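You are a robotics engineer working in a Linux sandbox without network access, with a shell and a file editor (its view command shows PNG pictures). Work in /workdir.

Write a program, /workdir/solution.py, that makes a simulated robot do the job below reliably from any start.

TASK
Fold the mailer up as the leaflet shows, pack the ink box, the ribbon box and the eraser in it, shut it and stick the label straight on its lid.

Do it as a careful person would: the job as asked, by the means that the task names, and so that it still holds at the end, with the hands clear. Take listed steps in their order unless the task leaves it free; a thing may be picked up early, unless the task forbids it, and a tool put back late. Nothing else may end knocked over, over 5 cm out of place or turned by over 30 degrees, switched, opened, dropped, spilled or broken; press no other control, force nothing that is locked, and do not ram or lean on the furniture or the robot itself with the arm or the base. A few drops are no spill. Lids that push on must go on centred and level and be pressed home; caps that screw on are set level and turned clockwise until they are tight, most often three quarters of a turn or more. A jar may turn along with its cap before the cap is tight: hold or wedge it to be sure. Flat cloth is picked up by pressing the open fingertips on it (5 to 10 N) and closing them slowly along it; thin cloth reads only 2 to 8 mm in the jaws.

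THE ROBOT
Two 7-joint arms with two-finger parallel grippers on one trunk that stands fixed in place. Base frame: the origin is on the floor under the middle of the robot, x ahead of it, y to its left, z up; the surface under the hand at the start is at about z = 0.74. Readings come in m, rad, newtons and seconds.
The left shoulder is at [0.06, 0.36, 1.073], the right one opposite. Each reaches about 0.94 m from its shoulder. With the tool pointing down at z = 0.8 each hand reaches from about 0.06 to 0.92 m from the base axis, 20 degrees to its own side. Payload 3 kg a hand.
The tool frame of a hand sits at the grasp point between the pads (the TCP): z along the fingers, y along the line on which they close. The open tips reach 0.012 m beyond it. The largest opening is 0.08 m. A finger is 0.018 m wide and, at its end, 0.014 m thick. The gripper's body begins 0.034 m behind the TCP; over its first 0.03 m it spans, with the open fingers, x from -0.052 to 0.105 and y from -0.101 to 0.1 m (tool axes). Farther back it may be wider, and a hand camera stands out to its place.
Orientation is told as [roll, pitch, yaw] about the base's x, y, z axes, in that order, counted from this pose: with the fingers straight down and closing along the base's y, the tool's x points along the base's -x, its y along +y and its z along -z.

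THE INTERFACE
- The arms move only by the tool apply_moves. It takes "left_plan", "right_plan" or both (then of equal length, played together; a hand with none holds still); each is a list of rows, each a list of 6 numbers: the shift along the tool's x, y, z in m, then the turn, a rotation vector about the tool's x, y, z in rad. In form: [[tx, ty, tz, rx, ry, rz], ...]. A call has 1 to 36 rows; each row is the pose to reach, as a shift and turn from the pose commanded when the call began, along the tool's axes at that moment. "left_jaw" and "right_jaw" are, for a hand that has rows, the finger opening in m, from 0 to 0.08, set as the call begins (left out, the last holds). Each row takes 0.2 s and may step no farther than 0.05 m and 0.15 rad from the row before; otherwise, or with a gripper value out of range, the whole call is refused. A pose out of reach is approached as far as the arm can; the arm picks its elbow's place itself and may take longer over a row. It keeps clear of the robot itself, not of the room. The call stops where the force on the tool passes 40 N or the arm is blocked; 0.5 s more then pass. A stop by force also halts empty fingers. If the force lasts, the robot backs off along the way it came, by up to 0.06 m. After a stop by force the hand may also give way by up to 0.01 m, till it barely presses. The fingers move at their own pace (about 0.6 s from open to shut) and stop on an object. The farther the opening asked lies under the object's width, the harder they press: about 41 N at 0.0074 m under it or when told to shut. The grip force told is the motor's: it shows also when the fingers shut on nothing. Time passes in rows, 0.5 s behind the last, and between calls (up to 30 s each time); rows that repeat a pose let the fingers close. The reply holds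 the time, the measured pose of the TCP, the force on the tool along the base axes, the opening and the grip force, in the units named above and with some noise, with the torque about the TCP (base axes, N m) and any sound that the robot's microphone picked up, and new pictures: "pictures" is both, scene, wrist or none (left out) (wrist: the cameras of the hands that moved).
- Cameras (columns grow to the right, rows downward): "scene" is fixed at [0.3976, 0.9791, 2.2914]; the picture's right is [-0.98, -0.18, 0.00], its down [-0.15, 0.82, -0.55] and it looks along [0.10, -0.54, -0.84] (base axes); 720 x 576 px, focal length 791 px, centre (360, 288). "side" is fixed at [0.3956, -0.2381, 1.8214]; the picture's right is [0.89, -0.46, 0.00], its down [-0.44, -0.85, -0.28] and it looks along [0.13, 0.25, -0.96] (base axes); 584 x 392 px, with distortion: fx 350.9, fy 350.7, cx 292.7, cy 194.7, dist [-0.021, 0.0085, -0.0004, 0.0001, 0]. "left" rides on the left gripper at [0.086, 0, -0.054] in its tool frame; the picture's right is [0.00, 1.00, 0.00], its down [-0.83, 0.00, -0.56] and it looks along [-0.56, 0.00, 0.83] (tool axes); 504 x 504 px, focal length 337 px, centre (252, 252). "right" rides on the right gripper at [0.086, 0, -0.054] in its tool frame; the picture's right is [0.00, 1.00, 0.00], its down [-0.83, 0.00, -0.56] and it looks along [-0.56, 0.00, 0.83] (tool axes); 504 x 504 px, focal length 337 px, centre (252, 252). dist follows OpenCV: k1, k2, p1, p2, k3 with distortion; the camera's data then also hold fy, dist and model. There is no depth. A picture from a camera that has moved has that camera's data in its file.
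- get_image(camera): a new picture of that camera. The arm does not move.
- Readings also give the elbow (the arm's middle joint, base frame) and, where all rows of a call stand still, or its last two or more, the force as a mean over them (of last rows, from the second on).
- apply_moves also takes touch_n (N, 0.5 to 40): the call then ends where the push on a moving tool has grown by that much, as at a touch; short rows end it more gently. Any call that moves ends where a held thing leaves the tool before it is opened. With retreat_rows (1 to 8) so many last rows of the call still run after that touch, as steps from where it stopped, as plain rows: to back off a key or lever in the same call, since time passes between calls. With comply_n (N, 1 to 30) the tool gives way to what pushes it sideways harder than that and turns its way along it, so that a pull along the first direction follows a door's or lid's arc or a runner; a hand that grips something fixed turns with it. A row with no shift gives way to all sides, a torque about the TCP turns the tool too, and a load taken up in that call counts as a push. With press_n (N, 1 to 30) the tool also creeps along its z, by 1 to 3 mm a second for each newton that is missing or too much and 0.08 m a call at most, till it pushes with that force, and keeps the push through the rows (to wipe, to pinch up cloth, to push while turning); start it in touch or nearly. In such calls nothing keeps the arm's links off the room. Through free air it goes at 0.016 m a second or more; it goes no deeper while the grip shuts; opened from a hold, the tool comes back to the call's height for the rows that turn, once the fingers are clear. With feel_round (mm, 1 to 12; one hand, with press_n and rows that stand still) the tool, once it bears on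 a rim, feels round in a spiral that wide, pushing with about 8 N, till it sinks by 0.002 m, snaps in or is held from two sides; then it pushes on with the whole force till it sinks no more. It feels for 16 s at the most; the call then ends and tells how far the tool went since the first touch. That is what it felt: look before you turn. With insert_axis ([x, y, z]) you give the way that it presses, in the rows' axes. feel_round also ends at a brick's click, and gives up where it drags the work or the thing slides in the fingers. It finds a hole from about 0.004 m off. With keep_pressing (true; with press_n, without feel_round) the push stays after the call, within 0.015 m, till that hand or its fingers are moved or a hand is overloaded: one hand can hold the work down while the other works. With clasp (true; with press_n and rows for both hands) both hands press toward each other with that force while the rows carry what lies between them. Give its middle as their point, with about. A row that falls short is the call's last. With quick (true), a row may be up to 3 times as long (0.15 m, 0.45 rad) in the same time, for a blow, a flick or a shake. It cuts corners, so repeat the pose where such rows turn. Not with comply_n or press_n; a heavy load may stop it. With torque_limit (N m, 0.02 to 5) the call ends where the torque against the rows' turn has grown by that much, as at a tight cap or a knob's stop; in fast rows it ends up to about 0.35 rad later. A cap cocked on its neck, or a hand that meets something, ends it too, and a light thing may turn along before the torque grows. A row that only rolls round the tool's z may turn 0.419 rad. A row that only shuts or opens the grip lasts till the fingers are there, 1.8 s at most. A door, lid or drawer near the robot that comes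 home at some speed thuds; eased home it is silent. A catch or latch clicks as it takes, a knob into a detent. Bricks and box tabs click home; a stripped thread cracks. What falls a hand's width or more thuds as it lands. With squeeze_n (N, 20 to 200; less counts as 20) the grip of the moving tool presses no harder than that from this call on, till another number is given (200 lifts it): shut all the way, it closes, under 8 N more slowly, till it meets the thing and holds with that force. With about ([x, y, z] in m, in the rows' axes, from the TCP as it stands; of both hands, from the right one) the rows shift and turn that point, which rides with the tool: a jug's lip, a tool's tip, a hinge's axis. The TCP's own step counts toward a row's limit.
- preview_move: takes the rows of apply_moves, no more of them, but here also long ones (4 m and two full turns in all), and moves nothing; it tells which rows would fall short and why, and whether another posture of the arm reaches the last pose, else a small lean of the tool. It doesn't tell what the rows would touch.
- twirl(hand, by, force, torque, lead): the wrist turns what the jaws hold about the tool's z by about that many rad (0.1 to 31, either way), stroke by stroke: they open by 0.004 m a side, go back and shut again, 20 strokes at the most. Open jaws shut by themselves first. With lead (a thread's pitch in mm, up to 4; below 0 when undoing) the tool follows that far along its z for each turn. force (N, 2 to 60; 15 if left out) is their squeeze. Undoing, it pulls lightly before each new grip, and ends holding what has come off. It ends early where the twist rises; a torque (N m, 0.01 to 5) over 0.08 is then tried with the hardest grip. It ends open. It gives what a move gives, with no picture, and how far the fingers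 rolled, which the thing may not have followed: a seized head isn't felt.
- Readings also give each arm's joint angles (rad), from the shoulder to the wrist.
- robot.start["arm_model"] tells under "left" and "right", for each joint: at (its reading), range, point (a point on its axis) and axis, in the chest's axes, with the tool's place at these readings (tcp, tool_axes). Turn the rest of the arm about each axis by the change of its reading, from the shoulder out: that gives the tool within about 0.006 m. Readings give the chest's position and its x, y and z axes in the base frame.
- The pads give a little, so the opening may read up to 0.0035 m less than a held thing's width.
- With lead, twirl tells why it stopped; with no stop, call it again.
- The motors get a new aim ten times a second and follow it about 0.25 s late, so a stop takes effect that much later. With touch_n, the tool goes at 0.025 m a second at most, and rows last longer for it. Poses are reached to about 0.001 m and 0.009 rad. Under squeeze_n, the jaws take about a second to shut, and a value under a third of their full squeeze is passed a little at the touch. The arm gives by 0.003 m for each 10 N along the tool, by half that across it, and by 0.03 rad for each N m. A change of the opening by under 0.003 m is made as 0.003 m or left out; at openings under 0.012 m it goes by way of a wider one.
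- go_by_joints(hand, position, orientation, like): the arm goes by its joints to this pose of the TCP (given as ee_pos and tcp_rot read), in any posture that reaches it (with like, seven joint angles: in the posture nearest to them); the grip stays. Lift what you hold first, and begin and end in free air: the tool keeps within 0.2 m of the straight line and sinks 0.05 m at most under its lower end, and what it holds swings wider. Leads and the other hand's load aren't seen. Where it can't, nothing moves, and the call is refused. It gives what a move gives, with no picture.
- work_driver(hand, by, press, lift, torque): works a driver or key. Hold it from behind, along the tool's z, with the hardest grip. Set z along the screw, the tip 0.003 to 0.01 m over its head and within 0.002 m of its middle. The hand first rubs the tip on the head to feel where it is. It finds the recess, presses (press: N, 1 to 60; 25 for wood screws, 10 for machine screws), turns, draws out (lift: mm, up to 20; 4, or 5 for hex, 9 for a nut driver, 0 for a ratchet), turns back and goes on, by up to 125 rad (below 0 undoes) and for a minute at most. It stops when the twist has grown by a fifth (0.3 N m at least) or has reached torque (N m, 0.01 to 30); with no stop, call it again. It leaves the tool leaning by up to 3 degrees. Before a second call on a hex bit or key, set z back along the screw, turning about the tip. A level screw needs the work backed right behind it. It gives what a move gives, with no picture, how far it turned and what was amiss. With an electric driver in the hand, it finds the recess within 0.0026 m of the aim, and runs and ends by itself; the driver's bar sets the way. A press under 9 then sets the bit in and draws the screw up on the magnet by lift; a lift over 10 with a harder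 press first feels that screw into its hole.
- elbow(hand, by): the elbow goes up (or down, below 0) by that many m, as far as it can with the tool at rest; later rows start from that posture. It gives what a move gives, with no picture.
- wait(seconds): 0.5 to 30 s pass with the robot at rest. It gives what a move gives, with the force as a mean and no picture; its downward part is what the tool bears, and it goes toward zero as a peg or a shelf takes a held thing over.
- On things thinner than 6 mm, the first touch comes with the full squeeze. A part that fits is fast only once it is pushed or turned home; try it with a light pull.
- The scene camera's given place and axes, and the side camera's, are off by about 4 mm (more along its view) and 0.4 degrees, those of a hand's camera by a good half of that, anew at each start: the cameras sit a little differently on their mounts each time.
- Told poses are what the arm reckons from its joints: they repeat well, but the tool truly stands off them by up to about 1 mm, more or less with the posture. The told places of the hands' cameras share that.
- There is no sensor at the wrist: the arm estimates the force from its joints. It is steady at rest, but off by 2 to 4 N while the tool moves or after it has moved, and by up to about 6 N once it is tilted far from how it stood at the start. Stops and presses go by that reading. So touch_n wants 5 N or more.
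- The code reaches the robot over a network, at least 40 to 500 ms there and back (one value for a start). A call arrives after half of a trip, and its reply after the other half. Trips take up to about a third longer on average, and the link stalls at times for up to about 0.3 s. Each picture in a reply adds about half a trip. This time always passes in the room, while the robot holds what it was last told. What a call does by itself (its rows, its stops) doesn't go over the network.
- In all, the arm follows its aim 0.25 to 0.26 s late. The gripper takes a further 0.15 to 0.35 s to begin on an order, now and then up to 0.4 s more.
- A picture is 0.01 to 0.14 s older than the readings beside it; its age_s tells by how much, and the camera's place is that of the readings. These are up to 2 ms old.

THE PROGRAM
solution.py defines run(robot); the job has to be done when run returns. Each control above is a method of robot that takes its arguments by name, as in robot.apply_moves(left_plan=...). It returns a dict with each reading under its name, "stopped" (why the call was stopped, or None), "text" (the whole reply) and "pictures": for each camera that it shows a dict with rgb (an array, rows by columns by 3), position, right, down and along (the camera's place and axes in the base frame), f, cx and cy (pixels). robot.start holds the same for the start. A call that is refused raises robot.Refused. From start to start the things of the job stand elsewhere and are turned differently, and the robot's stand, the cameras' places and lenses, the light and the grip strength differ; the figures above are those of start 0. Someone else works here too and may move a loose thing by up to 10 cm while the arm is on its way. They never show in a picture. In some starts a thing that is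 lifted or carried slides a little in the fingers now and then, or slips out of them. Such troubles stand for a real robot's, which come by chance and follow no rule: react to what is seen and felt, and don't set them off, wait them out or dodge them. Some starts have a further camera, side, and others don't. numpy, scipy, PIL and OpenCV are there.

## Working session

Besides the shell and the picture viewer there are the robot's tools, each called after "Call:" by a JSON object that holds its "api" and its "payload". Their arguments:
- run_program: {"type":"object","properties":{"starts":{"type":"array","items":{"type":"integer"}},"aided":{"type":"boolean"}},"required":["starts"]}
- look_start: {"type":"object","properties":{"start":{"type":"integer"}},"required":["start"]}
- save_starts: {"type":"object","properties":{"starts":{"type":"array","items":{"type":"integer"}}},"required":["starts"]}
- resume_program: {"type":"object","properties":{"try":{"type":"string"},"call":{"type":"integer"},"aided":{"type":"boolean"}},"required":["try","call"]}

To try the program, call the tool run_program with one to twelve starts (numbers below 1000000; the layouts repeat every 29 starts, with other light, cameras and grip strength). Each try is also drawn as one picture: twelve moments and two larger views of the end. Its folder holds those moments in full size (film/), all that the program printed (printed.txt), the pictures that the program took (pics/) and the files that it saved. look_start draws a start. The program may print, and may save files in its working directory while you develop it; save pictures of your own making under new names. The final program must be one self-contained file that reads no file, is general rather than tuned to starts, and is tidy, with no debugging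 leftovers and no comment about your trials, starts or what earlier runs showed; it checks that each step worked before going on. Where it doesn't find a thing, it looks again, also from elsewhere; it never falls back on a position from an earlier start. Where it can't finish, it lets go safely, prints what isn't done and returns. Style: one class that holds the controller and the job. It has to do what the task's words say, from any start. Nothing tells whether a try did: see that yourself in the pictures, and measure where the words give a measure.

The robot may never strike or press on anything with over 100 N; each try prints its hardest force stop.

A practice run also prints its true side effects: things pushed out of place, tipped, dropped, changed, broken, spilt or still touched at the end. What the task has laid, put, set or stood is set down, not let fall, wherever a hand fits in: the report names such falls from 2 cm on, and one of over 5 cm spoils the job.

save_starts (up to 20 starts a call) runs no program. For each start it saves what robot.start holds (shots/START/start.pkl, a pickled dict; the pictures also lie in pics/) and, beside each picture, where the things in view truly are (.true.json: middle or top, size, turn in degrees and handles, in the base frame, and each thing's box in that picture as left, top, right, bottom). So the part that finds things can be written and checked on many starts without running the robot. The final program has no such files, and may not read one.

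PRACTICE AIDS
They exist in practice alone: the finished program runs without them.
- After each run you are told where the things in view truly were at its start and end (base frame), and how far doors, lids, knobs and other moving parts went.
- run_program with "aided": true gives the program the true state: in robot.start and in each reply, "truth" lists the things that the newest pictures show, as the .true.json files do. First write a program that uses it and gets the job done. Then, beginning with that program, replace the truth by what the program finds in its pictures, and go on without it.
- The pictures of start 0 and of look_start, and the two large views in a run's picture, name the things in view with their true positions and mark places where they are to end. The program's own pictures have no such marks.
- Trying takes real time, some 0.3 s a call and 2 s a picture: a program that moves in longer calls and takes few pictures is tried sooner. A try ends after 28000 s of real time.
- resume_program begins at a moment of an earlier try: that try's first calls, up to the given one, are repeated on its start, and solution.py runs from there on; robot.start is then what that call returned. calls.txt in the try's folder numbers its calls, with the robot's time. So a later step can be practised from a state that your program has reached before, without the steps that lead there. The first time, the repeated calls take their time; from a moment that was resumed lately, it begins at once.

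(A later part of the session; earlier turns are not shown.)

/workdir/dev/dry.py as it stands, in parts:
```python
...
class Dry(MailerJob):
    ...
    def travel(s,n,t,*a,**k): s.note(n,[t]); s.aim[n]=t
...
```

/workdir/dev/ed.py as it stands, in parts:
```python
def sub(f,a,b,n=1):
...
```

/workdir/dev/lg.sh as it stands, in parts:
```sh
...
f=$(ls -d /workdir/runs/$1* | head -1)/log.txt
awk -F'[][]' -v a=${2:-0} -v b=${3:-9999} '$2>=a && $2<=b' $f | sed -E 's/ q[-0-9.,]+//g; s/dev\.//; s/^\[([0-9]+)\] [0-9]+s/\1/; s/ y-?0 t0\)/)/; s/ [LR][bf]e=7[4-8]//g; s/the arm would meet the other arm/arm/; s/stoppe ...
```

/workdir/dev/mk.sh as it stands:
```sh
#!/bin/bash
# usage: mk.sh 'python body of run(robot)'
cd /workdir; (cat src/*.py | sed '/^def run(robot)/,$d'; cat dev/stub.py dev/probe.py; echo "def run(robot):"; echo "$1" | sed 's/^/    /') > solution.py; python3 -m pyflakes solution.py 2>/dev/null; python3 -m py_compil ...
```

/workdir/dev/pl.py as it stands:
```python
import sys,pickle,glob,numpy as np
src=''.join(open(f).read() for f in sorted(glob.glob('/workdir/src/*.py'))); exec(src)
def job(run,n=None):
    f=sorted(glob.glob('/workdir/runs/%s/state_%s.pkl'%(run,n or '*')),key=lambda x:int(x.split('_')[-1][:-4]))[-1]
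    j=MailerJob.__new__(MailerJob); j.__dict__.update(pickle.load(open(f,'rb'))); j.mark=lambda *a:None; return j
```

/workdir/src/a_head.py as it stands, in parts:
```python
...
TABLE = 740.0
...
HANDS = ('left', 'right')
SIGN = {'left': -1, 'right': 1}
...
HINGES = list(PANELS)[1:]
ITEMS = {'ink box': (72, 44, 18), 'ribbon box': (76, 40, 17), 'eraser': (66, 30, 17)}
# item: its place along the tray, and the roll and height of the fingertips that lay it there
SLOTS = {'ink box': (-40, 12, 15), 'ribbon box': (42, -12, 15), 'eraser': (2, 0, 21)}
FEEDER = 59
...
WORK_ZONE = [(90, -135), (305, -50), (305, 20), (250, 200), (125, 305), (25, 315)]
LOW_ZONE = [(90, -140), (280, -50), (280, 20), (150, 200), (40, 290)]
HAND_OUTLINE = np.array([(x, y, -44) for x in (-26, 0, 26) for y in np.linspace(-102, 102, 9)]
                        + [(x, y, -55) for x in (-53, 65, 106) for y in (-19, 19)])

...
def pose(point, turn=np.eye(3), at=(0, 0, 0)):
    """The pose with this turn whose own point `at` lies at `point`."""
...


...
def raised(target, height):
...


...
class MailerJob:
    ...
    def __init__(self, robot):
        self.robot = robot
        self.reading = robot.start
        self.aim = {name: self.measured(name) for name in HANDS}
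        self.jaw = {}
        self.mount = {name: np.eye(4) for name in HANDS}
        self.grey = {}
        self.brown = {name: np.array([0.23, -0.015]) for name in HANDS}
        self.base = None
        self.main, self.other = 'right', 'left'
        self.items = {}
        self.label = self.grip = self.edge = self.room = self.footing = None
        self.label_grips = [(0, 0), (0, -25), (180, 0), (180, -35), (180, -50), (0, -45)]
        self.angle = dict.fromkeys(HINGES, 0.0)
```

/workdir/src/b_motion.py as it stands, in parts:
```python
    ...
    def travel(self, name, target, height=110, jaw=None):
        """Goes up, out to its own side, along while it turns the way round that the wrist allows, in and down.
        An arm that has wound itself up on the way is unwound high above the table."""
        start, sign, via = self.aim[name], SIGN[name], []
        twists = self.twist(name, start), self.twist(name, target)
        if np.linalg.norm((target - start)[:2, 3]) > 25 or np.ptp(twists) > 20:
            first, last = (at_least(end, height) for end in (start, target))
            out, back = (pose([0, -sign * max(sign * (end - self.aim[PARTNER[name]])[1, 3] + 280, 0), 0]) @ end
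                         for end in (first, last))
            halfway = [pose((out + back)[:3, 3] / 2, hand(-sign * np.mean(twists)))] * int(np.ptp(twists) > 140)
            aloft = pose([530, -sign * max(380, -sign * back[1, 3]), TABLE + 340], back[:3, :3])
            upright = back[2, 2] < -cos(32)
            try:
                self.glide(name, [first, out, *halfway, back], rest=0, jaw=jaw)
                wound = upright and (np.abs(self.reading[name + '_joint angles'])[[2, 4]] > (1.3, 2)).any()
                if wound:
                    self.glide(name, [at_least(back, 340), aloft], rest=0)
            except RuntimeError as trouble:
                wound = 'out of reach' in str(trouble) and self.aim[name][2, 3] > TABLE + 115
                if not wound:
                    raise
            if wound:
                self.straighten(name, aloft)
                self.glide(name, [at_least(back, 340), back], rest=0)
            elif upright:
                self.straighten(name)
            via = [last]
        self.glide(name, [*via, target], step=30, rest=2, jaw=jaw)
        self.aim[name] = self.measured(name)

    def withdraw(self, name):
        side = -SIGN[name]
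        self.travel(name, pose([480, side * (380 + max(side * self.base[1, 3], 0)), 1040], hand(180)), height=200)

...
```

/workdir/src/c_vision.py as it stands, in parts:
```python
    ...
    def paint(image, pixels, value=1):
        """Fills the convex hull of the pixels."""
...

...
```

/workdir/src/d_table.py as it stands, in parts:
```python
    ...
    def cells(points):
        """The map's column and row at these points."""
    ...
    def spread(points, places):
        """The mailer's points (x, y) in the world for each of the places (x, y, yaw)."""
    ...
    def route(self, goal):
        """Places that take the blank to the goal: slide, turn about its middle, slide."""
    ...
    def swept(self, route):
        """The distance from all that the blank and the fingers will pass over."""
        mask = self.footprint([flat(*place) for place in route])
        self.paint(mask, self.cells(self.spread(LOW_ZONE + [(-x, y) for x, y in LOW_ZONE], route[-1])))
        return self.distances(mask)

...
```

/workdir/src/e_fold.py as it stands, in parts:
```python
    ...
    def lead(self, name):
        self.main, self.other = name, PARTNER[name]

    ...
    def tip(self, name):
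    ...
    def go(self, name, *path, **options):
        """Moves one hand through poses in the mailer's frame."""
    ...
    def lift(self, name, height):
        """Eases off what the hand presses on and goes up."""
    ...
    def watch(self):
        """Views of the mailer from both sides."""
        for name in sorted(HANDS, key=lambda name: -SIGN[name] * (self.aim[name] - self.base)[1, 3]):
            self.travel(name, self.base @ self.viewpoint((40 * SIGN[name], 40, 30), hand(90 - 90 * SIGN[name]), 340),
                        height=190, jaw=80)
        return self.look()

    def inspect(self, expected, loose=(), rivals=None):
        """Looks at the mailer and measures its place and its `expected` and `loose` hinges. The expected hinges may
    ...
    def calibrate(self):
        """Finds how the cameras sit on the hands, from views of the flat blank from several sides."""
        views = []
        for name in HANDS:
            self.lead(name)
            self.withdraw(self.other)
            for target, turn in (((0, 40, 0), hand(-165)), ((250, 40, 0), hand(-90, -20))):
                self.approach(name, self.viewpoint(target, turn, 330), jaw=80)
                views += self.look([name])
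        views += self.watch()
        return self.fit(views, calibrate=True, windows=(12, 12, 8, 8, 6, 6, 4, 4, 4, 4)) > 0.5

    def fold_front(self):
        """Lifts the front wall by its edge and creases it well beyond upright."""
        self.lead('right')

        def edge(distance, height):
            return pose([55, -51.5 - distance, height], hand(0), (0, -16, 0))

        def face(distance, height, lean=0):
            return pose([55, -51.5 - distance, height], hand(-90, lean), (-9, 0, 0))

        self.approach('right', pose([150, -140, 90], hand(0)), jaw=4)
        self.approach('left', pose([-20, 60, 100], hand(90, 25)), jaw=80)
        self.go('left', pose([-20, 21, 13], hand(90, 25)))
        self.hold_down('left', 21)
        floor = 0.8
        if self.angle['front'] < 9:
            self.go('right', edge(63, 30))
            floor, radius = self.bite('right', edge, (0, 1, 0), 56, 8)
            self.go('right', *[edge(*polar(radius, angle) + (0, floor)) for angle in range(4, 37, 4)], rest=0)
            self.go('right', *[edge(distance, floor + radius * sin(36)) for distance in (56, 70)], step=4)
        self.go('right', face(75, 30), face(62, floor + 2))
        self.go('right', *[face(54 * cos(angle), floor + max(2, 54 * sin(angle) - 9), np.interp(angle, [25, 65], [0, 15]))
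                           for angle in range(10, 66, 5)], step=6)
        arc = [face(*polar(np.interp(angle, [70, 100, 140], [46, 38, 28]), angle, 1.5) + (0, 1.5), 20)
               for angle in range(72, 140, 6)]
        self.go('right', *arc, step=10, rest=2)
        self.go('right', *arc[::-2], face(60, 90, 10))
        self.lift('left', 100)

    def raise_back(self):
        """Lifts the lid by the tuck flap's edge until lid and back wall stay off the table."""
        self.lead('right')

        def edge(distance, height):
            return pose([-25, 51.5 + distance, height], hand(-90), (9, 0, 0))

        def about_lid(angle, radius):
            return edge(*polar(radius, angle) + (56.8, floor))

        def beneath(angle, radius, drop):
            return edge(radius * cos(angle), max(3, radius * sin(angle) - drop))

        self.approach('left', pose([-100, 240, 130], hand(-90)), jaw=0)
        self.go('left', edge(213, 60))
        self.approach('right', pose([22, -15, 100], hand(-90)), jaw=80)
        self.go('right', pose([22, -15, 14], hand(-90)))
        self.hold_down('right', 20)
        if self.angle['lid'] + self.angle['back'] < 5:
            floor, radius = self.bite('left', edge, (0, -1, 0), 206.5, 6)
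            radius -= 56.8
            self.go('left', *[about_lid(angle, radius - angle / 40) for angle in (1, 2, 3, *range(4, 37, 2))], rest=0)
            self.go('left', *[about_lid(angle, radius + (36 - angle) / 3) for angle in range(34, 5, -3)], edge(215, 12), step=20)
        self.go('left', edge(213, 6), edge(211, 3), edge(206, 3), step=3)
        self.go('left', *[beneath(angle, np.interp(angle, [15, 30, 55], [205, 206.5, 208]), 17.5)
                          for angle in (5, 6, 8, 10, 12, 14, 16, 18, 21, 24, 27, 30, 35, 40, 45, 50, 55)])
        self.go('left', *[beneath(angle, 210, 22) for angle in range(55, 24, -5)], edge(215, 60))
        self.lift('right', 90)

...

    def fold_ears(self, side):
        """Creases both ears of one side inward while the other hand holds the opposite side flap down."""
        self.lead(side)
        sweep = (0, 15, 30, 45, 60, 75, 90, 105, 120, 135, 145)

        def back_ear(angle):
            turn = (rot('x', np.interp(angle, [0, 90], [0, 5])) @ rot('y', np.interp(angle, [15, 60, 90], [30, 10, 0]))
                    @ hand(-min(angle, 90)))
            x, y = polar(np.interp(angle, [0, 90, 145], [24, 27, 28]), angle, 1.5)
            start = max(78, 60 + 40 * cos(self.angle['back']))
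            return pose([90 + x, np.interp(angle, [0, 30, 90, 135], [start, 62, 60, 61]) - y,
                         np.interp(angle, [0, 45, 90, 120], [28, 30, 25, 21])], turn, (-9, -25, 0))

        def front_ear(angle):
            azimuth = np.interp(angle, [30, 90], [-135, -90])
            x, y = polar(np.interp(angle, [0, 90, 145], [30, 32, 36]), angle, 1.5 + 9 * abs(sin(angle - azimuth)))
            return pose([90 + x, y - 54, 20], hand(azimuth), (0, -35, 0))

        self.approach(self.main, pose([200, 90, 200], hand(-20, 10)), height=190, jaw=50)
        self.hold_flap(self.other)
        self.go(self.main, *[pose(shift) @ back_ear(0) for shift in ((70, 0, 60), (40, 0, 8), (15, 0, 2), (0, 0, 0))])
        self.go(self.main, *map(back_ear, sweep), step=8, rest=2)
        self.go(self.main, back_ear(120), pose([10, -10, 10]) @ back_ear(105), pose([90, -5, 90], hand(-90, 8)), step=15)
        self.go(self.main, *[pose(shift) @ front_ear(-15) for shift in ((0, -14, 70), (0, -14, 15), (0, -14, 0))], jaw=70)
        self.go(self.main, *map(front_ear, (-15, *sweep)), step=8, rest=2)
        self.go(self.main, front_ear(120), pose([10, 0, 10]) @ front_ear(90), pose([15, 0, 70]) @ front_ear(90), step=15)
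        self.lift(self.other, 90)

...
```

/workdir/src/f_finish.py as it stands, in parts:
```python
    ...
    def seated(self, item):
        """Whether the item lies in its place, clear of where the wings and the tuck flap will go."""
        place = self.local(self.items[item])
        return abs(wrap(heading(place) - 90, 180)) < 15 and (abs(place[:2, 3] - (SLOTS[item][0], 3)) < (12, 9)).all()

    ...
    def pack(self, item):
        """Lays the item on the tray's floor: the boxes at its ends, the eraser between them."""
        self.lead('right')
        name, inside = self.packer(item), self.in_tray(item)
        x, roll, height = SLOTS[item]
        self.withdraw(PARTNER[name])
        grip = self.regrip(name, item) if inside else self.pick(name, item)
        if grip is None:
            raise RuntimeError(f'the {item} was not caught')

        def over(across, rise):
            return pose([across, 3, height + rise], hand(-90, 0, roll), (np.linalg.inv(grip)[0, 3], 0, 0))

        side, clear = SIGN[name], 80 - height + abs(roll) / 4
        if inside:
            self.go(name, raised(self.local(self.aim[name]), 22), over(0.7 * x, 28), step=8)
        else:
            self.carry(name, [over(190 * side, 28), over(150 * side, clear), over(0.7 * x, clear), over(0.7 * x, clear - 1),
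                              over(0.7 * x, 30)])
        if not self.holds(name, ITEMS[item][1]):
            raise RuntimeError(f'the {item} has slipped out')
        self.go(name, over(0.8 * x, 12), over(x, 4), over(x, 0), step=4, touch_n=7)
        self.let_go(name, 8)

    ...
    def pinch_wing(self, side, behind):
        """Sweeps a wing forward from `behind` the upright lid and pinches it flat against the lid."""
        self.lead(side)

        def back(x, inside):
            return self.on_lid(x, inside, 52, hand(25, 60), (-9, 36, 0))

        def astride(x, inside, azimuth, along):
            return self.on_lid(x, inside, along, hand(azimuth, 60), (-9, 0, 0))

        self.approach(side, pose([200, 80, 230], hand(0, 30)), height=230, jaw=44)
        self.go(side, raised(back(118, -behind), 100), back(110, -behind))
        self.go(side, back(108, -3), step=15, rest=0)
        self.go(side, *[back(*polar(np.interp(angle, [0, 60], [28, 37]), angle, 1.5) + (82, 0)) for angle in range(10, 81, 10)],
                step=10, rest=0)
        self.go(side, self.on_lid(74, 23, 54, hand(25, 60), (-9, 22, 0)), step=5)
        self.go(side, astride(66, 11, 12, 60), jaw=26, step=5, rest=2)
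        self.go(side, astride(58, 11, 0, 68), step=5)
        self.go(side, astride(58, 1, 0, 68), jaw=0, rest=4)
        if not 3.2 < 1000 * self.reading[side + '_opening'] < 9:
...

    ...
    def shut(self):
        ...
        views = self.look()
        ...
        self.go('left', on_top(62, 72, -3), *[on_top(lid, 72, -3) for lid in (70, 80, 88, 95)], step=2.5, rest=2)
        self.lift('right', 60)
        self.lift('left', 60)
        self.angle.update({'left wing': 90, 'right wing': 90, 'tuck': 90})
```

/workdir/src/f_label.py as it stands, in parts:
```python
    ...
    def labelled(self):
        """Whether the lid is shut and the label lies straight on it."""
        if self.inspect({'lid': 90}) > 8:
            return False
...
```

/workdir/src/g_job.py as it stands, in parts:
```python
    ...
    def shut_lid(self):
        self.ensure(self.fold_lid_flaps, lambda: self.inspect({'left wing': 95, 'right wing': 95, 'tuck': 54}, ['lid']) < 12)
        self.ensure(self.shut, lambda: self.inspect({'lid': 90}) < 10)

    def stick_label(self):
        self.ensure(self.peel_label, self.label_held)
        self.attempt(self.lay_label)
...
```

```bash
cd /workdir/dev; cat > /tmp/e2.py <<'E'
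from ed import *
import re
# mirror the wall steps when the mailer lies far to the left
f='/workdir/src/e_fold.py'; s=open(f).read()
a=s.index('    def raise_back(self):'); b=s.index('    def fold_ears(self')
t=s[a:b].replace("self.lead('right')","self.lead(self.holder())").replace("'left',","self.other,").replace("'right',","self.main,").replace("'left')","self.other)").replace("'right')","self.main)")
t=t.replace("self.go(self.other, *map(face, range(45, 141, 5)), step=10, rest=2)","self.go(self.other, above, *map(face, range(45, 141, 5)), step=10, rest=2)")
t='''    def holder(self):
        """The hand that holds while the walls are creased, so that the other one has room near the robot."""
        return 'left' if self.base[1, 3] > 100 else 'right'

'''+t
open(f,'w').write(s[:a]+t+s[b:])
sub('b',"""                wound = 'out of reach' in str(trouble) and self.aim[name][2, 3] > TABLE + 115
""","""                lowest = 60 if 'at its end' in self.reading['text'] else 115
                wound = 'out of reach' in str(trouble) and self.aim[name][2, 3] > TABLE + lowest
""")
sub('b','''    def withdraw(self, name):''','''    def in_turn(self, middle):
        """The hands in the order in which they can part: first the one that is farthest across the `middle` (y)."""
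        return sorted(HANDS, key=lambda name: SIGN[name] * (middle - self.aim[name][1, 3]))

    def withdraw(self, name):''')
sub('e',"for name in sorted(HANDS, key=lambda name: -SIGN[name] * (self.aim[name] - self.base)[1, 3]):","for name in self.in_turn(self.base[1, 3]):")
sub('d',"""            for name in HANDS:
                self.travel(name, pose([x, shift""","""            for name in self.in_turn(shift):
                self.travel(name, pose([x, shift""")
sub('a','''LOW_ZONE = [(90, -140), (280, -50), (280, 20), (150, 200), (40, 290)]
''','''LOW_ZONE = [(90, -140), (280, -50), (280, 20), (150, 200), (40, 290)]
BEHIND_LID = [(170, 100), (170, 400)]
''')
sub('d','''        """The distance from all that the blank and the fingers will pass over."""''','''        """The distance from all that the blank and the fingers will pass over, and from where the lid will bar the arm."""''')
sub('d','''        self.paint(mask, self.cells(self.spread(LOW_ZONE + [(-x, y) for x, y in LOW_ZONE], route[-1])))
''','''        for zone in (LOW_ZONE, BEHIND_LID):
            self.paint(mask, self.cells(self.spread(zone + [(-x, y) for x, y in zone], route[-1])))
''')
sub('f',"self.go(side, raised(back(118, -behind), 100), back(110, -behind))","self.go(side, raised(back(122, -behind), 100), back(116, -behind))")
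sub('f',"self.go(side, back(108, -3), step=15, rest=0)","self.go(side, back(116, -3), step=15, rest=0)")
sub('f',"np.interp(angle, [0, 60], [28, 37])","np.interp(angle, [0, 30], [35, 38])")
sub('a',"""# item: its place along the tray, and the roll and height of the fingertips that lay it there
SLOTS = {'ink box': (-40, 12, 15), 'ribbon box': (42, -12, 15), 'eraser': (2, 0, 21)}""","""# item: its place (x, y) in the tray, and the roll and height of the fingertips that lay it there
SLOTS = {'ink box': (-40, 4, 12, 15), 'ribbon box': (42, 4, -12, 15), 'eraser': (2, 8, 0, 21)}""")
sub('f',"(abs(place[:2, 3] - (SLOTS[item][0], 3)) < (12, 9)).all()","(abs(place[:2, 3] - SLOTS[item][:2]) < (12, 11)).all()")
sub('f',"x, roll, height = SLOTS[item]","x, y, roll, height = SLOTS[item]")
sub('f',"pose([across, 3, height + rise]","pose([across, y, height + rise]")
sub('g',"self.inspect({'lid': 90}) < 10","self.inspect({'lid': 90}) < 6")
sub('l',"self.inspect({'lid': 90}) > 8","self.inspect({'lid': 90}) > 4")
E
PYTHONPATH=. python3 /tmp/e2.py; cd ..; sed -n '/def holder/,/def fold_ears/p' src/e_fold.py | grep -n "self.lead\|'left\|'right"; grep -h "inspect" runs/1{08,11,13}*/marks.txt | grep -o "inspect [0-9.]* lid=[0-9]* |" | awk '{print $3}' | sort | uniq -c; ls runs/113_start36/state_4*; dev/mk.sh 'dev(robot,["fold_lid_flaps()"],resume=("113_start36",455))'
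```

```text
3:        return 'left' if self.base[1, 3] > 100 else 'right'
7:        self.lead(self.holder())
53:        self.lead(self.holder())
69:        self.angle.update({'left front ear': -20, 'right front ear': -20})
      1 lid=82
      2 lid=83
     23 lid=84
     25 lid=85
      1 lid=86
      1 lid=87
      1 lid=88
runs/113_start36/state_412.pkl
runs/113_start36/state_430.pkl
runs/113_start36/state_449.pkl
runs/113_start36/state_455.pkl
runs/113_start36/state_497.pkl
```

Call:
{"api": "resume_program", "payload": {"try": "113_start36", "call": 455, "aided": true}}

```text
start 36: the program ran to its end; ended at 1065 s after 39 calls; force stops 0; side effects: none; picture: runs/114_start36/film.png
truly, at the start (base frame, m): mailer middle [0.363, 0.064, 0.741], turned -100.0 degrees; ink box middle [0.329, 0.321, 0.749], turned 30.0 degrees; mailer inside top [0.366, 0.064, 0.743], turned -100.0 degrees; ribbon box middle [0.566, 0.289, 0.748], turned -138.0 degrees; eraser middle [0.325, -0.27, 0.748], turned 105.0 degrees; label middle [0.449, -0.319, 0.799], turned -118.0 degrees; label feeder middle [0.482, -0.337, 0.775], turned -118.0 degrees; leaflet middle [0.835, -0.105, 0.873], turned -77.0 degrees; mailer left back ear middle [0.46, 0.161, 0.741], turned to 0.0 degrees (shut 90.0, open 0.0); mailer left inner wall middle [0.395, 0.246, 0.741], turned to -0.0 degrees (shut 90.0, open 0.0); mailer left lid wing middle [0.537, 0.138, 0.741], turned to 0.0 degrees (shut 90.0, open 0.0); mailer left wall top middle [0.389, 0.216, 0.741], turned to -0.0 degrees (shut 90.0, open 0.0); mailer left outer wall middle [0.384, 0.185, 0.741], turned to -0.0 degrees (shut 90.0, open 0.0); mailer back wall middle [0.441, 0.05, 0.741], turned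 to -0.0 degrees (shut 90.0, open 0.0); mailer left front ear middle [0.305, 0.189, 0.741], turned to -0.0 degrees (shut 90.0, open 0.0); mailer lid middle [0.519, 0.037, 0.741], turned to -0.0 degrees (shut 90.0, open 0.0)
truly, at the end (base frame, m): mailer middle [0.393, 0.038, 0.741], turned -84.0 degrees; ink box middle [0.391, 0.078, 0.752], turned 5.0 degrees; mailer inside top [0.397, 0.038, 0.743], turned -84.0 degrees; ribbon box middle [0.399, -0.005, 0.751], turned -175.0 degrees; eraser middle [0.392, 0.034, 0.751], turned 5.0 degrees; label middle [0.449, -0.319, 0.799], turned -118.0 degrees; mailer right lid wing middle [0.44, -0.039, 0.852], turned to 91.8 degrees (shut 90.0, open 0.0); mailer left lid wing middle [0.425, 0.119, 0.852], turned to 103.6 degrees (shut 90.0, open 0.0); mailer right wall top middle [0.401, -0.052, 0.799], turned to 88.4 degrees (shut 90.0, open 0.0); mailer tuck flap middle [0.444, 0.043, 0.914], turned to 56.1 degrees (shut 90.0, open 0.0); mailer left wall top middle [0.384, 0.128, 0.799], turned to 88.1 degrees (shut 90.0, open 0.0); mailer right back ear middle [0.43, -0.049, 0.768], turned to 89.4 degrees (shut 90.0, open 0.0); mailer right outer wall middle [0.402, -0.055, 0.77], turned to 89.5 degrees (shut 90.0, open 0.0); mailer left back ear middle [0.413, 0.131, 0.768], turned to 89.4 degrees (shut 90.0, open 0.0); mailer lid middle [0.452, 0.044, 0.848], turned to -11.2 degrees (shut 90.0, open 0.0); mailer right inner wall middle [0.401, -0.048, 0.771], turned to 90.9 degrees (shut 90.0, open 0.0)
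truly, parts that move: mailer left back ear turns from 90 (shut) to 0 (open) degrees: 0 at the start, -0.3 to 148.2 on the way, 89.4 at the end; mailer left inner wall turns from 90 (shut) to 0 (open) degrees: -0 at the start, -0 to 154.6 on the way, 91.1 at the end; mailer left lid wing turns from 90 (shut) to 0 (open) degrees: 0 at the start, 0 to 172 on the way, 103.6 at the end; mailer left wall top turns from 90 (shut) to 0 (open) degrees: -0 at the start, -1.6 to 90.1 on the way, 88.1 at the end; mailer left outer wall turns from 90 (shut) to 0 (open) degrees: -0 at the start, -0.1 to 90.5 on the way, 89.5 at the end; mailer back wall turns from 90 (shut) to 0 (open) degrees: -0 at the start, -0 to 90.9 on the way, 90.7 at the end; mailer left front ear turns from 90 (shut) to 0 (open) degrees: -0 at the start, -34.9 to 146.1 on the way, 89.4 at the end; mailer lid turns from 90 (shut) to 0 (open) degrees: -0 at the start, -58.3 to 38.7 on the way, -11.2 at the end
```

```bash
cd /workdir; grep "pinch_wing" runs/114_start36/log.txt | sed -E 's/ ([LR][bf]e|[LR][ior]|front|back)=-?[0-9]+//g; s/ q[-0-9.,]+//g; s/^\[([0-9]+)\] [0-9]+s [a-z_]+\./\1 /' | cut -c1-150; for r in runs/1{08,11,13}*; do grep -B1 -m1 "shut.lift" $r/log.txt | head -1 | grep -o "L([^)]*) F([^)]*)" ; done | awk -F'[(),]' '{printf "%s/%s ", $4, $8}'
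```

```text
467 pinch_wing L(-105.1,151.9,101.8) F(2,0,-6) o44.0 M(-1,1,2 y-0 t0) lid=-28 tuck=-1
468 pinch_wing L(-105.1,89.2,102.2) F(2,4,-5) o44.0 M(-1,-0,2 y1 t0) Lw=7 lid=-10
469 pinch_wing L(-79.1,49.5,102.5) F(-1,-0,-5) o44.2 M(-1,1,2 y-0 t0) Lw=90 lid=-14
470 pinch_wing L(-68.9,51.3,104.3) F(1,2,-4) o44.2 M(-0,1,2 y-0 t0) Lw=105 lid=-17
471 pinch_wing L(-70.4,41.9,110.1) F(2,3,-5) o26.6 M(-1,-0,3 y1 t2) Lw=124 lid=-7
472 pinch_wing L(-62.9,42.1,118.7) F(-1,3,-3) o26.3 M(-1,1,3 y-0 t2) Lw=137 lid=-6
473 pinch_wing L(-62.8,50.5,118.4) F(2,2,-4) o5.3 M(-1,1,2 y-0 t1) Lw=172 lid=-4 tuck=-1
484 pinch_wing R(104.4,101.2,103.0) F(-2,-3,1) o43.7 M(1,3,1 y3 t0) Lw=172 lid=-1 tuck=56
485 pinch_wing R(105.0,89.7,103.2) F(-2,1,-1) o43.4 M(1,3,1 y3 t0) Lw=172 lid=-1 Rw=11 tuck=56
486 pinch_wing R(79.5,49.0,103.2) F(2,-2,1) o43.7 M(-0,2,1 y2 t0) Lw=172 lid=-2 Rw=86 tuck=56
487 pinch_wing R(69.3,50.3,105.0) F(2,-2,0) o43.7 M(1,3,1 y2 t0) Lw=172 lid=-2 Rw=106 tuck=56
488 pinch_wing R(70.9,42.6,110.6) F(-1,2,-2) o26.3 M(1,0,2 y1 t0) Lw=172 lid=-2 Rw=120 tuck=56
489 pinch_wing R(63.7,41.3,119.0) F(0,1,-2) o26.3 M(-0,0,2 y1 t0) Lw=172 lid=-2 Rw=134 tuck=56
490 pinch_wing R(63.0,50.7,118.9) F(0,-1,-1) o5.0 M(-0,-1,2 y-0 t0) Lw=172 lid=-2 Rw=172 tuck=56
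59.2/13 58.6/10 59.2/11 59.2/10 59.3/12 59.0/13 59.6/13 59.3/8 59.8/13 59.5/12 59.7/10 60.0/13 59.2/11 59.2/9 59.5/10 59.8/12 59.3/12 59.3/12 59.2/12 59.6/11 59.7/12 69.1/34 59.1/12 59.4/7 59.9/12 59.5/13 59.2/11 
```

```bash
cd /workdir/dev; cat > /tmp/e3.py <<'E'
from ed import *
sub('g',"""self.inspect({'lid': 90}) < 6)
""","""self.inspect({'lid': 90}) < 10)
        if self.ajar:
            raise RuntimeError('something keeps the lid from going home')
""")
sub('l',"self.inspect({'lid': 90}) > 4","self.inspect({'lid': 90}) > 10")
sub('f',"""        self.lift('right', 60)
        self.lift('left', 60)
        self.angle.update({'left wing': 90""","""        self.ajar = self.tip('left')[2] > 64
        self.lift('right', 60)
        self.lift('left', 60)
        self.angle.update({'left wing': 90""")
sub('a',"""        self.angle = dict.fromkeys(HINGES, 0.0)
""","""        self.angle = dict.fromkeys(HINGES, 0.0)
        self.ajar = False
""")
E
PYTHONPATH=. python3 /tmp/e3.py; cd ..; dev/mk.sh 'dev(robot,["work()"])'
```

```text
(no output)
```

Call:
{"api": "run_program", "payload": {"starts": [33,34,55,29,32,35,37,39,41,44,46,72], "aided": true}}

```text
start 33: the program ran to its end; ended at 1375 s after 661 calls; force stops 0; side effects: none; picture: runs/115_start33/film.png
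truly, at the start (base frame, m): mailer middle [0.413, -0.049, 0.741], turned 19.0 degrees; ink box middle [0.361, 0.313, 0.749], turned -81.0 degrees; mailer inside top [0.412, -0.045, 0.743], turned 19.0 degrees; ribbon box middle [0.539, 0.192, 0.748], turned 159.0 degrees; eraser middle [0.341, -0.247, 0.748], turned -28.0 degrees; label middle [0.38, -0.369, 0.799], turned -82.0 degrees; mailer right lid wing middle [0.458, 0.135, 0.741], turned to 0.0 degrees (shut 90.0, open 0.0); mailer right back ear middle [0.494, 0.062, 0.741], turned to 0.0 degrees (shut 90.0, open 0.0); mailer tuck flap middle [0.337, 0.171, 0.741], turned to -0.0 degrees (shut 90.0, open 0.0); mailer lid middle [0.361, 0.101, 0.741], turned to -0.0 degrees (shut 90.0, open 0.0); mailer right inner wall middle [0.588, 0.012, 0.741], turned to -0.0 degrees (shut 90.0, open 0.0); mailer right wall top middle [0.559, 0.002, 0.741], turned to -0.0 degrees (shut 90.0, open 0.0); mailer back wall middle [0.387, 0.027, 0.741], turned to -0.0 degrees (shut 90.0, open 0.0); mailer right outer wall middle [0.529, -0.009, 0.741], turned to -0.0 degrees (shut 90.0, open 0.0); label feeder middle [0.417, -0.364, 0.775], turned -82.0 degrees; leaflet middle [0.835, -0.095, 0.873], turned -70.0 degrees
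truly, at the end (base frame, m): mailer middle [0.379, 0.018, 0.741], turned -83.0 degrees; ink box middle [0.378, 0.059, 0.752], turned 6.0 degrees; mailer inside top [0.383, 0.018, 0.743], turned -83.0 degrees; ribbon box middle [0.385, -0.024, 0.751], turned -173.0 degrees; eraser middle [0.388, 0.017, 0.751], turned -173.0 degrees; label middle [0.382, -0.002, 0.798], turned -84.0 degrees; label feeder middle [0.417, -0.364, 0.775], turned -82.0 degrees; mailer left wall top middle [0.369, 0.107, 0.799], turned to 87.7 degrees (shut 90.0, open 0.0); mailer right wall top middle [0.389, -0.072, 0.799], turned to 87.8 degrees (shut 90.0, open 0.0); mailer left back ear middle [0.397, 0.11, 0.768], turned to 89.4 degrees (shut 90.0, open 0.0); mailer left outer wall middle [0.368, 0.111, 0.77], turned to 89.5 degrees (shut 90.0, open 0.0); mailer left inner wall middle [0.369, 0.103, 0.771], turned to 91.6 degrees (shut 90.0, open 0.0); mailer left lid wing middle [0.371, 0.094, 0.776], turned to 103.3 degrees (shut 90.0, open 0.0); mailer right outer wall middle [0.39, -0.075, 0.77], turned to 89.5 degrees (shut 90.0, open 0.0); mailer right back ear middle [0.418, -0.069, 0.768], turned to 89.4 degrees (shut 90.0, open 0.0); mailer right inner wall middle [0.389, -0.068, 0.771], turned to 91.5 degrees (shut 90.0, open 0.0)
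truly, parts that move: mailer right lid wing turns from 90 (shut) to 0 (open) degrees: 0 at the start, -0.3 to 172 on the way, 92.2 at the end; mailer right back ear turns from 90 (shut) to 0 (open) degrees: 0 at the start, -1.4 to 147.6 on the way, 89.4 at the end; mailer tuck flap turns from 90 (shut) to 0 (open) degrees: -0 at the start, -2.6 to 112 on the way, 88 at the end; mailer lid turns from 90 (shut) to 0 (open) degrees: -0 at the start, -58.3 to 91.5 on the way, 91.5 at the end; mailer right inner wall turns from 90 (shut) to 0 (open) degrees: -0 at the start, -0.1 to 154.6 on the way, 91.5 at the end; mailer right wall top turns from 90 (shut) to 0 (open) degrees: -0 at the start, -1.5 to 90.9 on the way, 87.8 at the end; mailer back wall turns from 90 (shut) to 0 (open) degrees: -0 at the start, -0 to 91.3 on the way, 91.2 at the end; mailer right outer wall turns from 90 (shut) to 0 (open) degrees: -0 at the start, -0 to 90.5 on the way, 89.5 at the end
done

start 34: the program ran to its end; ended at 1301 s after 629 calls; force stops 0; side effects: none; picture: runs/115_start34/film.png
truly, at the start (base frame, m): mailer middle [0.343, 0.099, 0.741], turned -89.0 degrees; ink box middle [0.6, 0.305, 0.749], turned 147.0 degrees; mailer inside top [0.347, 0.099, 0.743], turned -89.0 degrees; ribbon box middle [0.447, 0.388, 0.748], turned -24.0 degrees; eraser middle [0.38, -0.286, 0.748], turned -8.0 degrees; label middle [0.559, -0.169, 0.799], turned -73.0 degrees; label feeder middle [0.595, -0.158, 0.775], turned -73.0 degrees; leaflet middle [0.782, 0.029, 0.873], turned -88.0 degrees; mailer left lid wing middle [0.501, 0.204, 0.741], turned to 0.0 degrees (shut 90.0, open 0.0); mailer left back ear middle [0.42, 0.213, 0.741], turned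 to 0.0 degrees (shut 90.0, open 0.0); mailer left inner wall middle [0.341, 0.284, 0.741], turned to -0.0 degrees (shut 90.0, open 0.0); mailer left wall top middle [0.341, 0.253, 0.741], turned to -0.0 degrees (shut 90.0, open 0.0); mailer right lid wing middle [0.503, -0.001, 0.741], turned to 0.0 degrees (shut 90.0, open 0.0); mailer left outer wall middle [0.342, 0.221, 0.741], turned to -0.0 degrees (shut 90.0, open 0.0); mailer tuck flap middle [0.576, 0.102, 0.741], turned to -0.0 degrees (shut 90.0, open 0.0); mailer lid middle [0.501, 0.101, 0.741], turned to -0.0 degrees (shut 90.0, open 0.0)
truly, at the end (base frame, m): mailer middle [0.437, 0.183, 0.741], turned -68.0 degrees; ink box middle [0.421, 0.221, 0.752], turned -157.0 degrees; mailer inside top [0.44, 0.185, 0.743], turned -68.0 degrees; ribbon box middle [0.45, 0.143, 0.751], turned 21.0 degrees; eraser middle [0.442, 0.183, 0.751], turned 22.0 degrees; label middle [0.445, 0.167, 0.798], turned -68.0 degrees; label feeder middle [0.593, -0.158, 0.775], turned -72.0 degrees; mailer left wall top middle [0.403, 0.267, 0.799], turned to 87.9 degrees (shut 90.0, open 0.0); mailer left back ear middle [0.43, 0.277, 0.768], turned to 89.4 degrees (shut 90.0, open 0.0); mailer left outer wall middle [0.402, 0.27, 0.77], turned to 89.5 degrees (shut 90.0, open 0.0); mailer left inner wall middle [0.404, 0.263, 0.771], turned to 91.4 degrees (shut 90.0, open 0.0); mailer left lid wing middle [0.409, 0.255, 0.776], turned to 103.2 degrees (shut 90.0, open 0.0); mailer left front ear middle [0.376, 0.256, 0.769], turned to 89.4 degrees (shut 90.0, open 0.0)
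truly, parts that move: mailer left lid wing turns from 90 (shut) to 0 (open) degrees: 0 at the start, 0 to 172 on the way, 103.2 at the end; mailer left back ear turns from 90 (shut) to 0 (open) degrees: 0 at the start, -1 to 145.7 on the way, 89.4 at the end; mailer left inner wall turns from 90 (shut) to 0 (open) degrees: -0 at the start, -0.1 to 154.5 on the way, 91.4 at the end; mailer left wall top turns from 90 (shut) to 0 (open) degrees: -0 at the start, -1.6 to 90.1 on the way, 87.9 at the end; mailer right lid wing turns from 90 (shut) to 0 (open) degrees: 0 at the start, -0.1 to 172 on the way, 92 at the end; mailer left outer wall turns from 90 (shut) to 0 (open) degrees: -0 at the start, -0.2 to 90.5 on the way, 89.5 at the end; mailer tuck flap turns from 90 (shut) to 0 (open) degrees: -0 at the start, -2.7 to 112.2 on the way, 88 at the end; mailer lid turns from 90 (shut) to 0 (open) degrees: -0 at the start, -58.4 to 91.5 on the way, 91.5 at the end
trouble: stopped in row 2 (left hand): the arm was blocked (arm near the other arm); the commanded pose is now the measured one
trouble: a pose is out of reach
trouble: a pose is out of reach
done

start 55: the program ran to its end; ended at 467 s after 236 calls; force stops 1, the hardest at 40 N; side effects: none; picture: runs/115_start55/film.png
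truly, at the start (base frame, m): mailer middle [0.333, 0.085, 0.741], turned -101.0 degrees; ink box middle [0.45, 0.395, 0.749], turned 92.0 degrees; mailer inside top [0.337, 0.085, 0.743], turned -101.0 degrees; ribbon box middle [0.617, 0.31, 0.748], turned -163.0 degrees; eraser middle [0.339, -0.237, 0.748], turned 115.0 degrees; label middle [0.522, -0.169, 0.799], turned -93.0 degrees; label feeder middle [0.559, -0.172, 0.775], turned -93.0 degrees; mailer tuck flap middle [0.562, 0.039, 0.741], turned to -0.0 degrees (shut 90.0, open 0.0); mailer right lid wing middle [0.468, -0.047, 0.741], turned to 0.0 degrees (shut 90.0, open 0.0); mailer left inner wall middle [0.37, 0.267, 0.741], turned to -0.0 degrees (shut 90.0, open 0.0); mailer lid middle [0.488, 0.054, 0.741], turned to -0.0 degrees (shut 90.0, open 0.0); mailer left wall top middle [0.364, 0.236, 0.741], turned to -0.0 degrees (shut 90.0, open 0.0); mailer left back ear middle [0.432, 0.18, 0.741], turned to 0.0 degrees (shut 90.0, open 0.0); mailer left outer wall middle [0.357, 0.205, 0.741], turned to -0.0 degrees (shut 90.0, open 0.0); mailer left lid wing middle [0.509, 0.154, 0.741], turned to 0.0 degrees (shut 90.0, open 0.0); mailer right back ear middle [0.388, -0.04, 0.741], turned to 0.0 degrees (shut 90.0, open 0.0)
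truly, at the end (base frame, m): mailer middle [0.412, 0.17, 0.742], turned -89.0 degrees; ink box middle [0.51, 0.468, 0.749], turned 92.0 degrees; mailer inside top [0.416, 0.17, 0.743], turned -89.0 degrees; ribbon box middle [0.622, 0.401, 0.748], turned -163.0 degrees; eraser middle [0.339, -0.237, 0.748], turned 115.0 degrees; label middle [0.522, -0.169, 0.799], turned -93.0 degrees; mailer left front ear middle [0.346, 0.281, 0.766], turned to 0.0 degrees (shut 90.0, open 0.0); mailer left wall top middle [0.408, 0.324, 0.742], turned to 0.0 degrees (shut 90.0, open 0.0); mailer left outer wall middle [0.409, 0.292, 0.742], turned to 0.3 degrees (shut 90.0, open 0.0); mailer left back ear middle [0.488, 0.284, 0.742], turned to 0.2 degrees (shut 90.0, open 0.0); mailer right front ear middle [0.35, 0.057, 0.766], turned to 0.0 degrees (shut 90.0, open 0.0); mailer left inner wall middle [0.408, 0.355, 0.742], turned to -0.0 degrees (shut 90.0, open 0.0); mailer right wall top middle [0.415, 0.016, 0.742], turned to 0.2 degrees (shut 90.0, open 0.0); mailer right outer wall middle [0.414, 0.048, 0.742], turned to 0.2 degrees (shut 90.0, open 0.0); mailer right back ear middle [0.492, 0.059, 0.742], turned to 0.0 degrees (shut 90.0, open 0.0); mailer right inner wall middle [0.415, -0.015, 0.742], turned to -0.0 degrees (shut 90.0, open 0.0)
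truly, parts that move: mailer tuck flap turns from 90 (shut) to 0 (open) degrees: -0 at the start, -0 to -0 on the way, -0 at the end; mailer right lid wing turns from 90 (shut) to 0 (open) degrees: 0 at the start, 0 to 0 on the way, 0 at the end; mailer left inner wall turns from 90 (shut) to 0 (open) degrees: -0 at the start, -0 to -0 on the way, -0 at the end; mailer lid turns from 90 (shut) to 0 (open) degrees: -0 at the start, -0 to -0 on the way, 0 at the end; mailer left wall top turns from 90 (shut) to 0 (open) degrees: -0 at the start, -0 to -0 on the way, 0 at the end; mailer left back ear turns from 90 (shut) to 0 (open) degrees: 0 at the start, 0 to 0.3 on the way, 0.2 at the end; mailer left outer wall turns from 90 (shut) to 0 (open) degrees: -0 at the start, -0 to 0.4 on the way, 0.3 at the end; mailer left lid wing turns from 90 (shut) to 0 (open) degrees: 0 at the start, 0 to 0 on the way, 0 at the end
trouble: a pose is out of reach
trouble: a pose is out of reach
trouble: a pose is out of reach
trouble: a pose is out of reach
trouble: the step did not work
not done: raise walls, turn ears in, roll sides, pack items, shut lid, stick label

start 29: the program ran to its end; ended at 1144 s after 541 calls; force stops 1, the hardest at 40 N; side effects: none; picture: runs/115_start29/film.png
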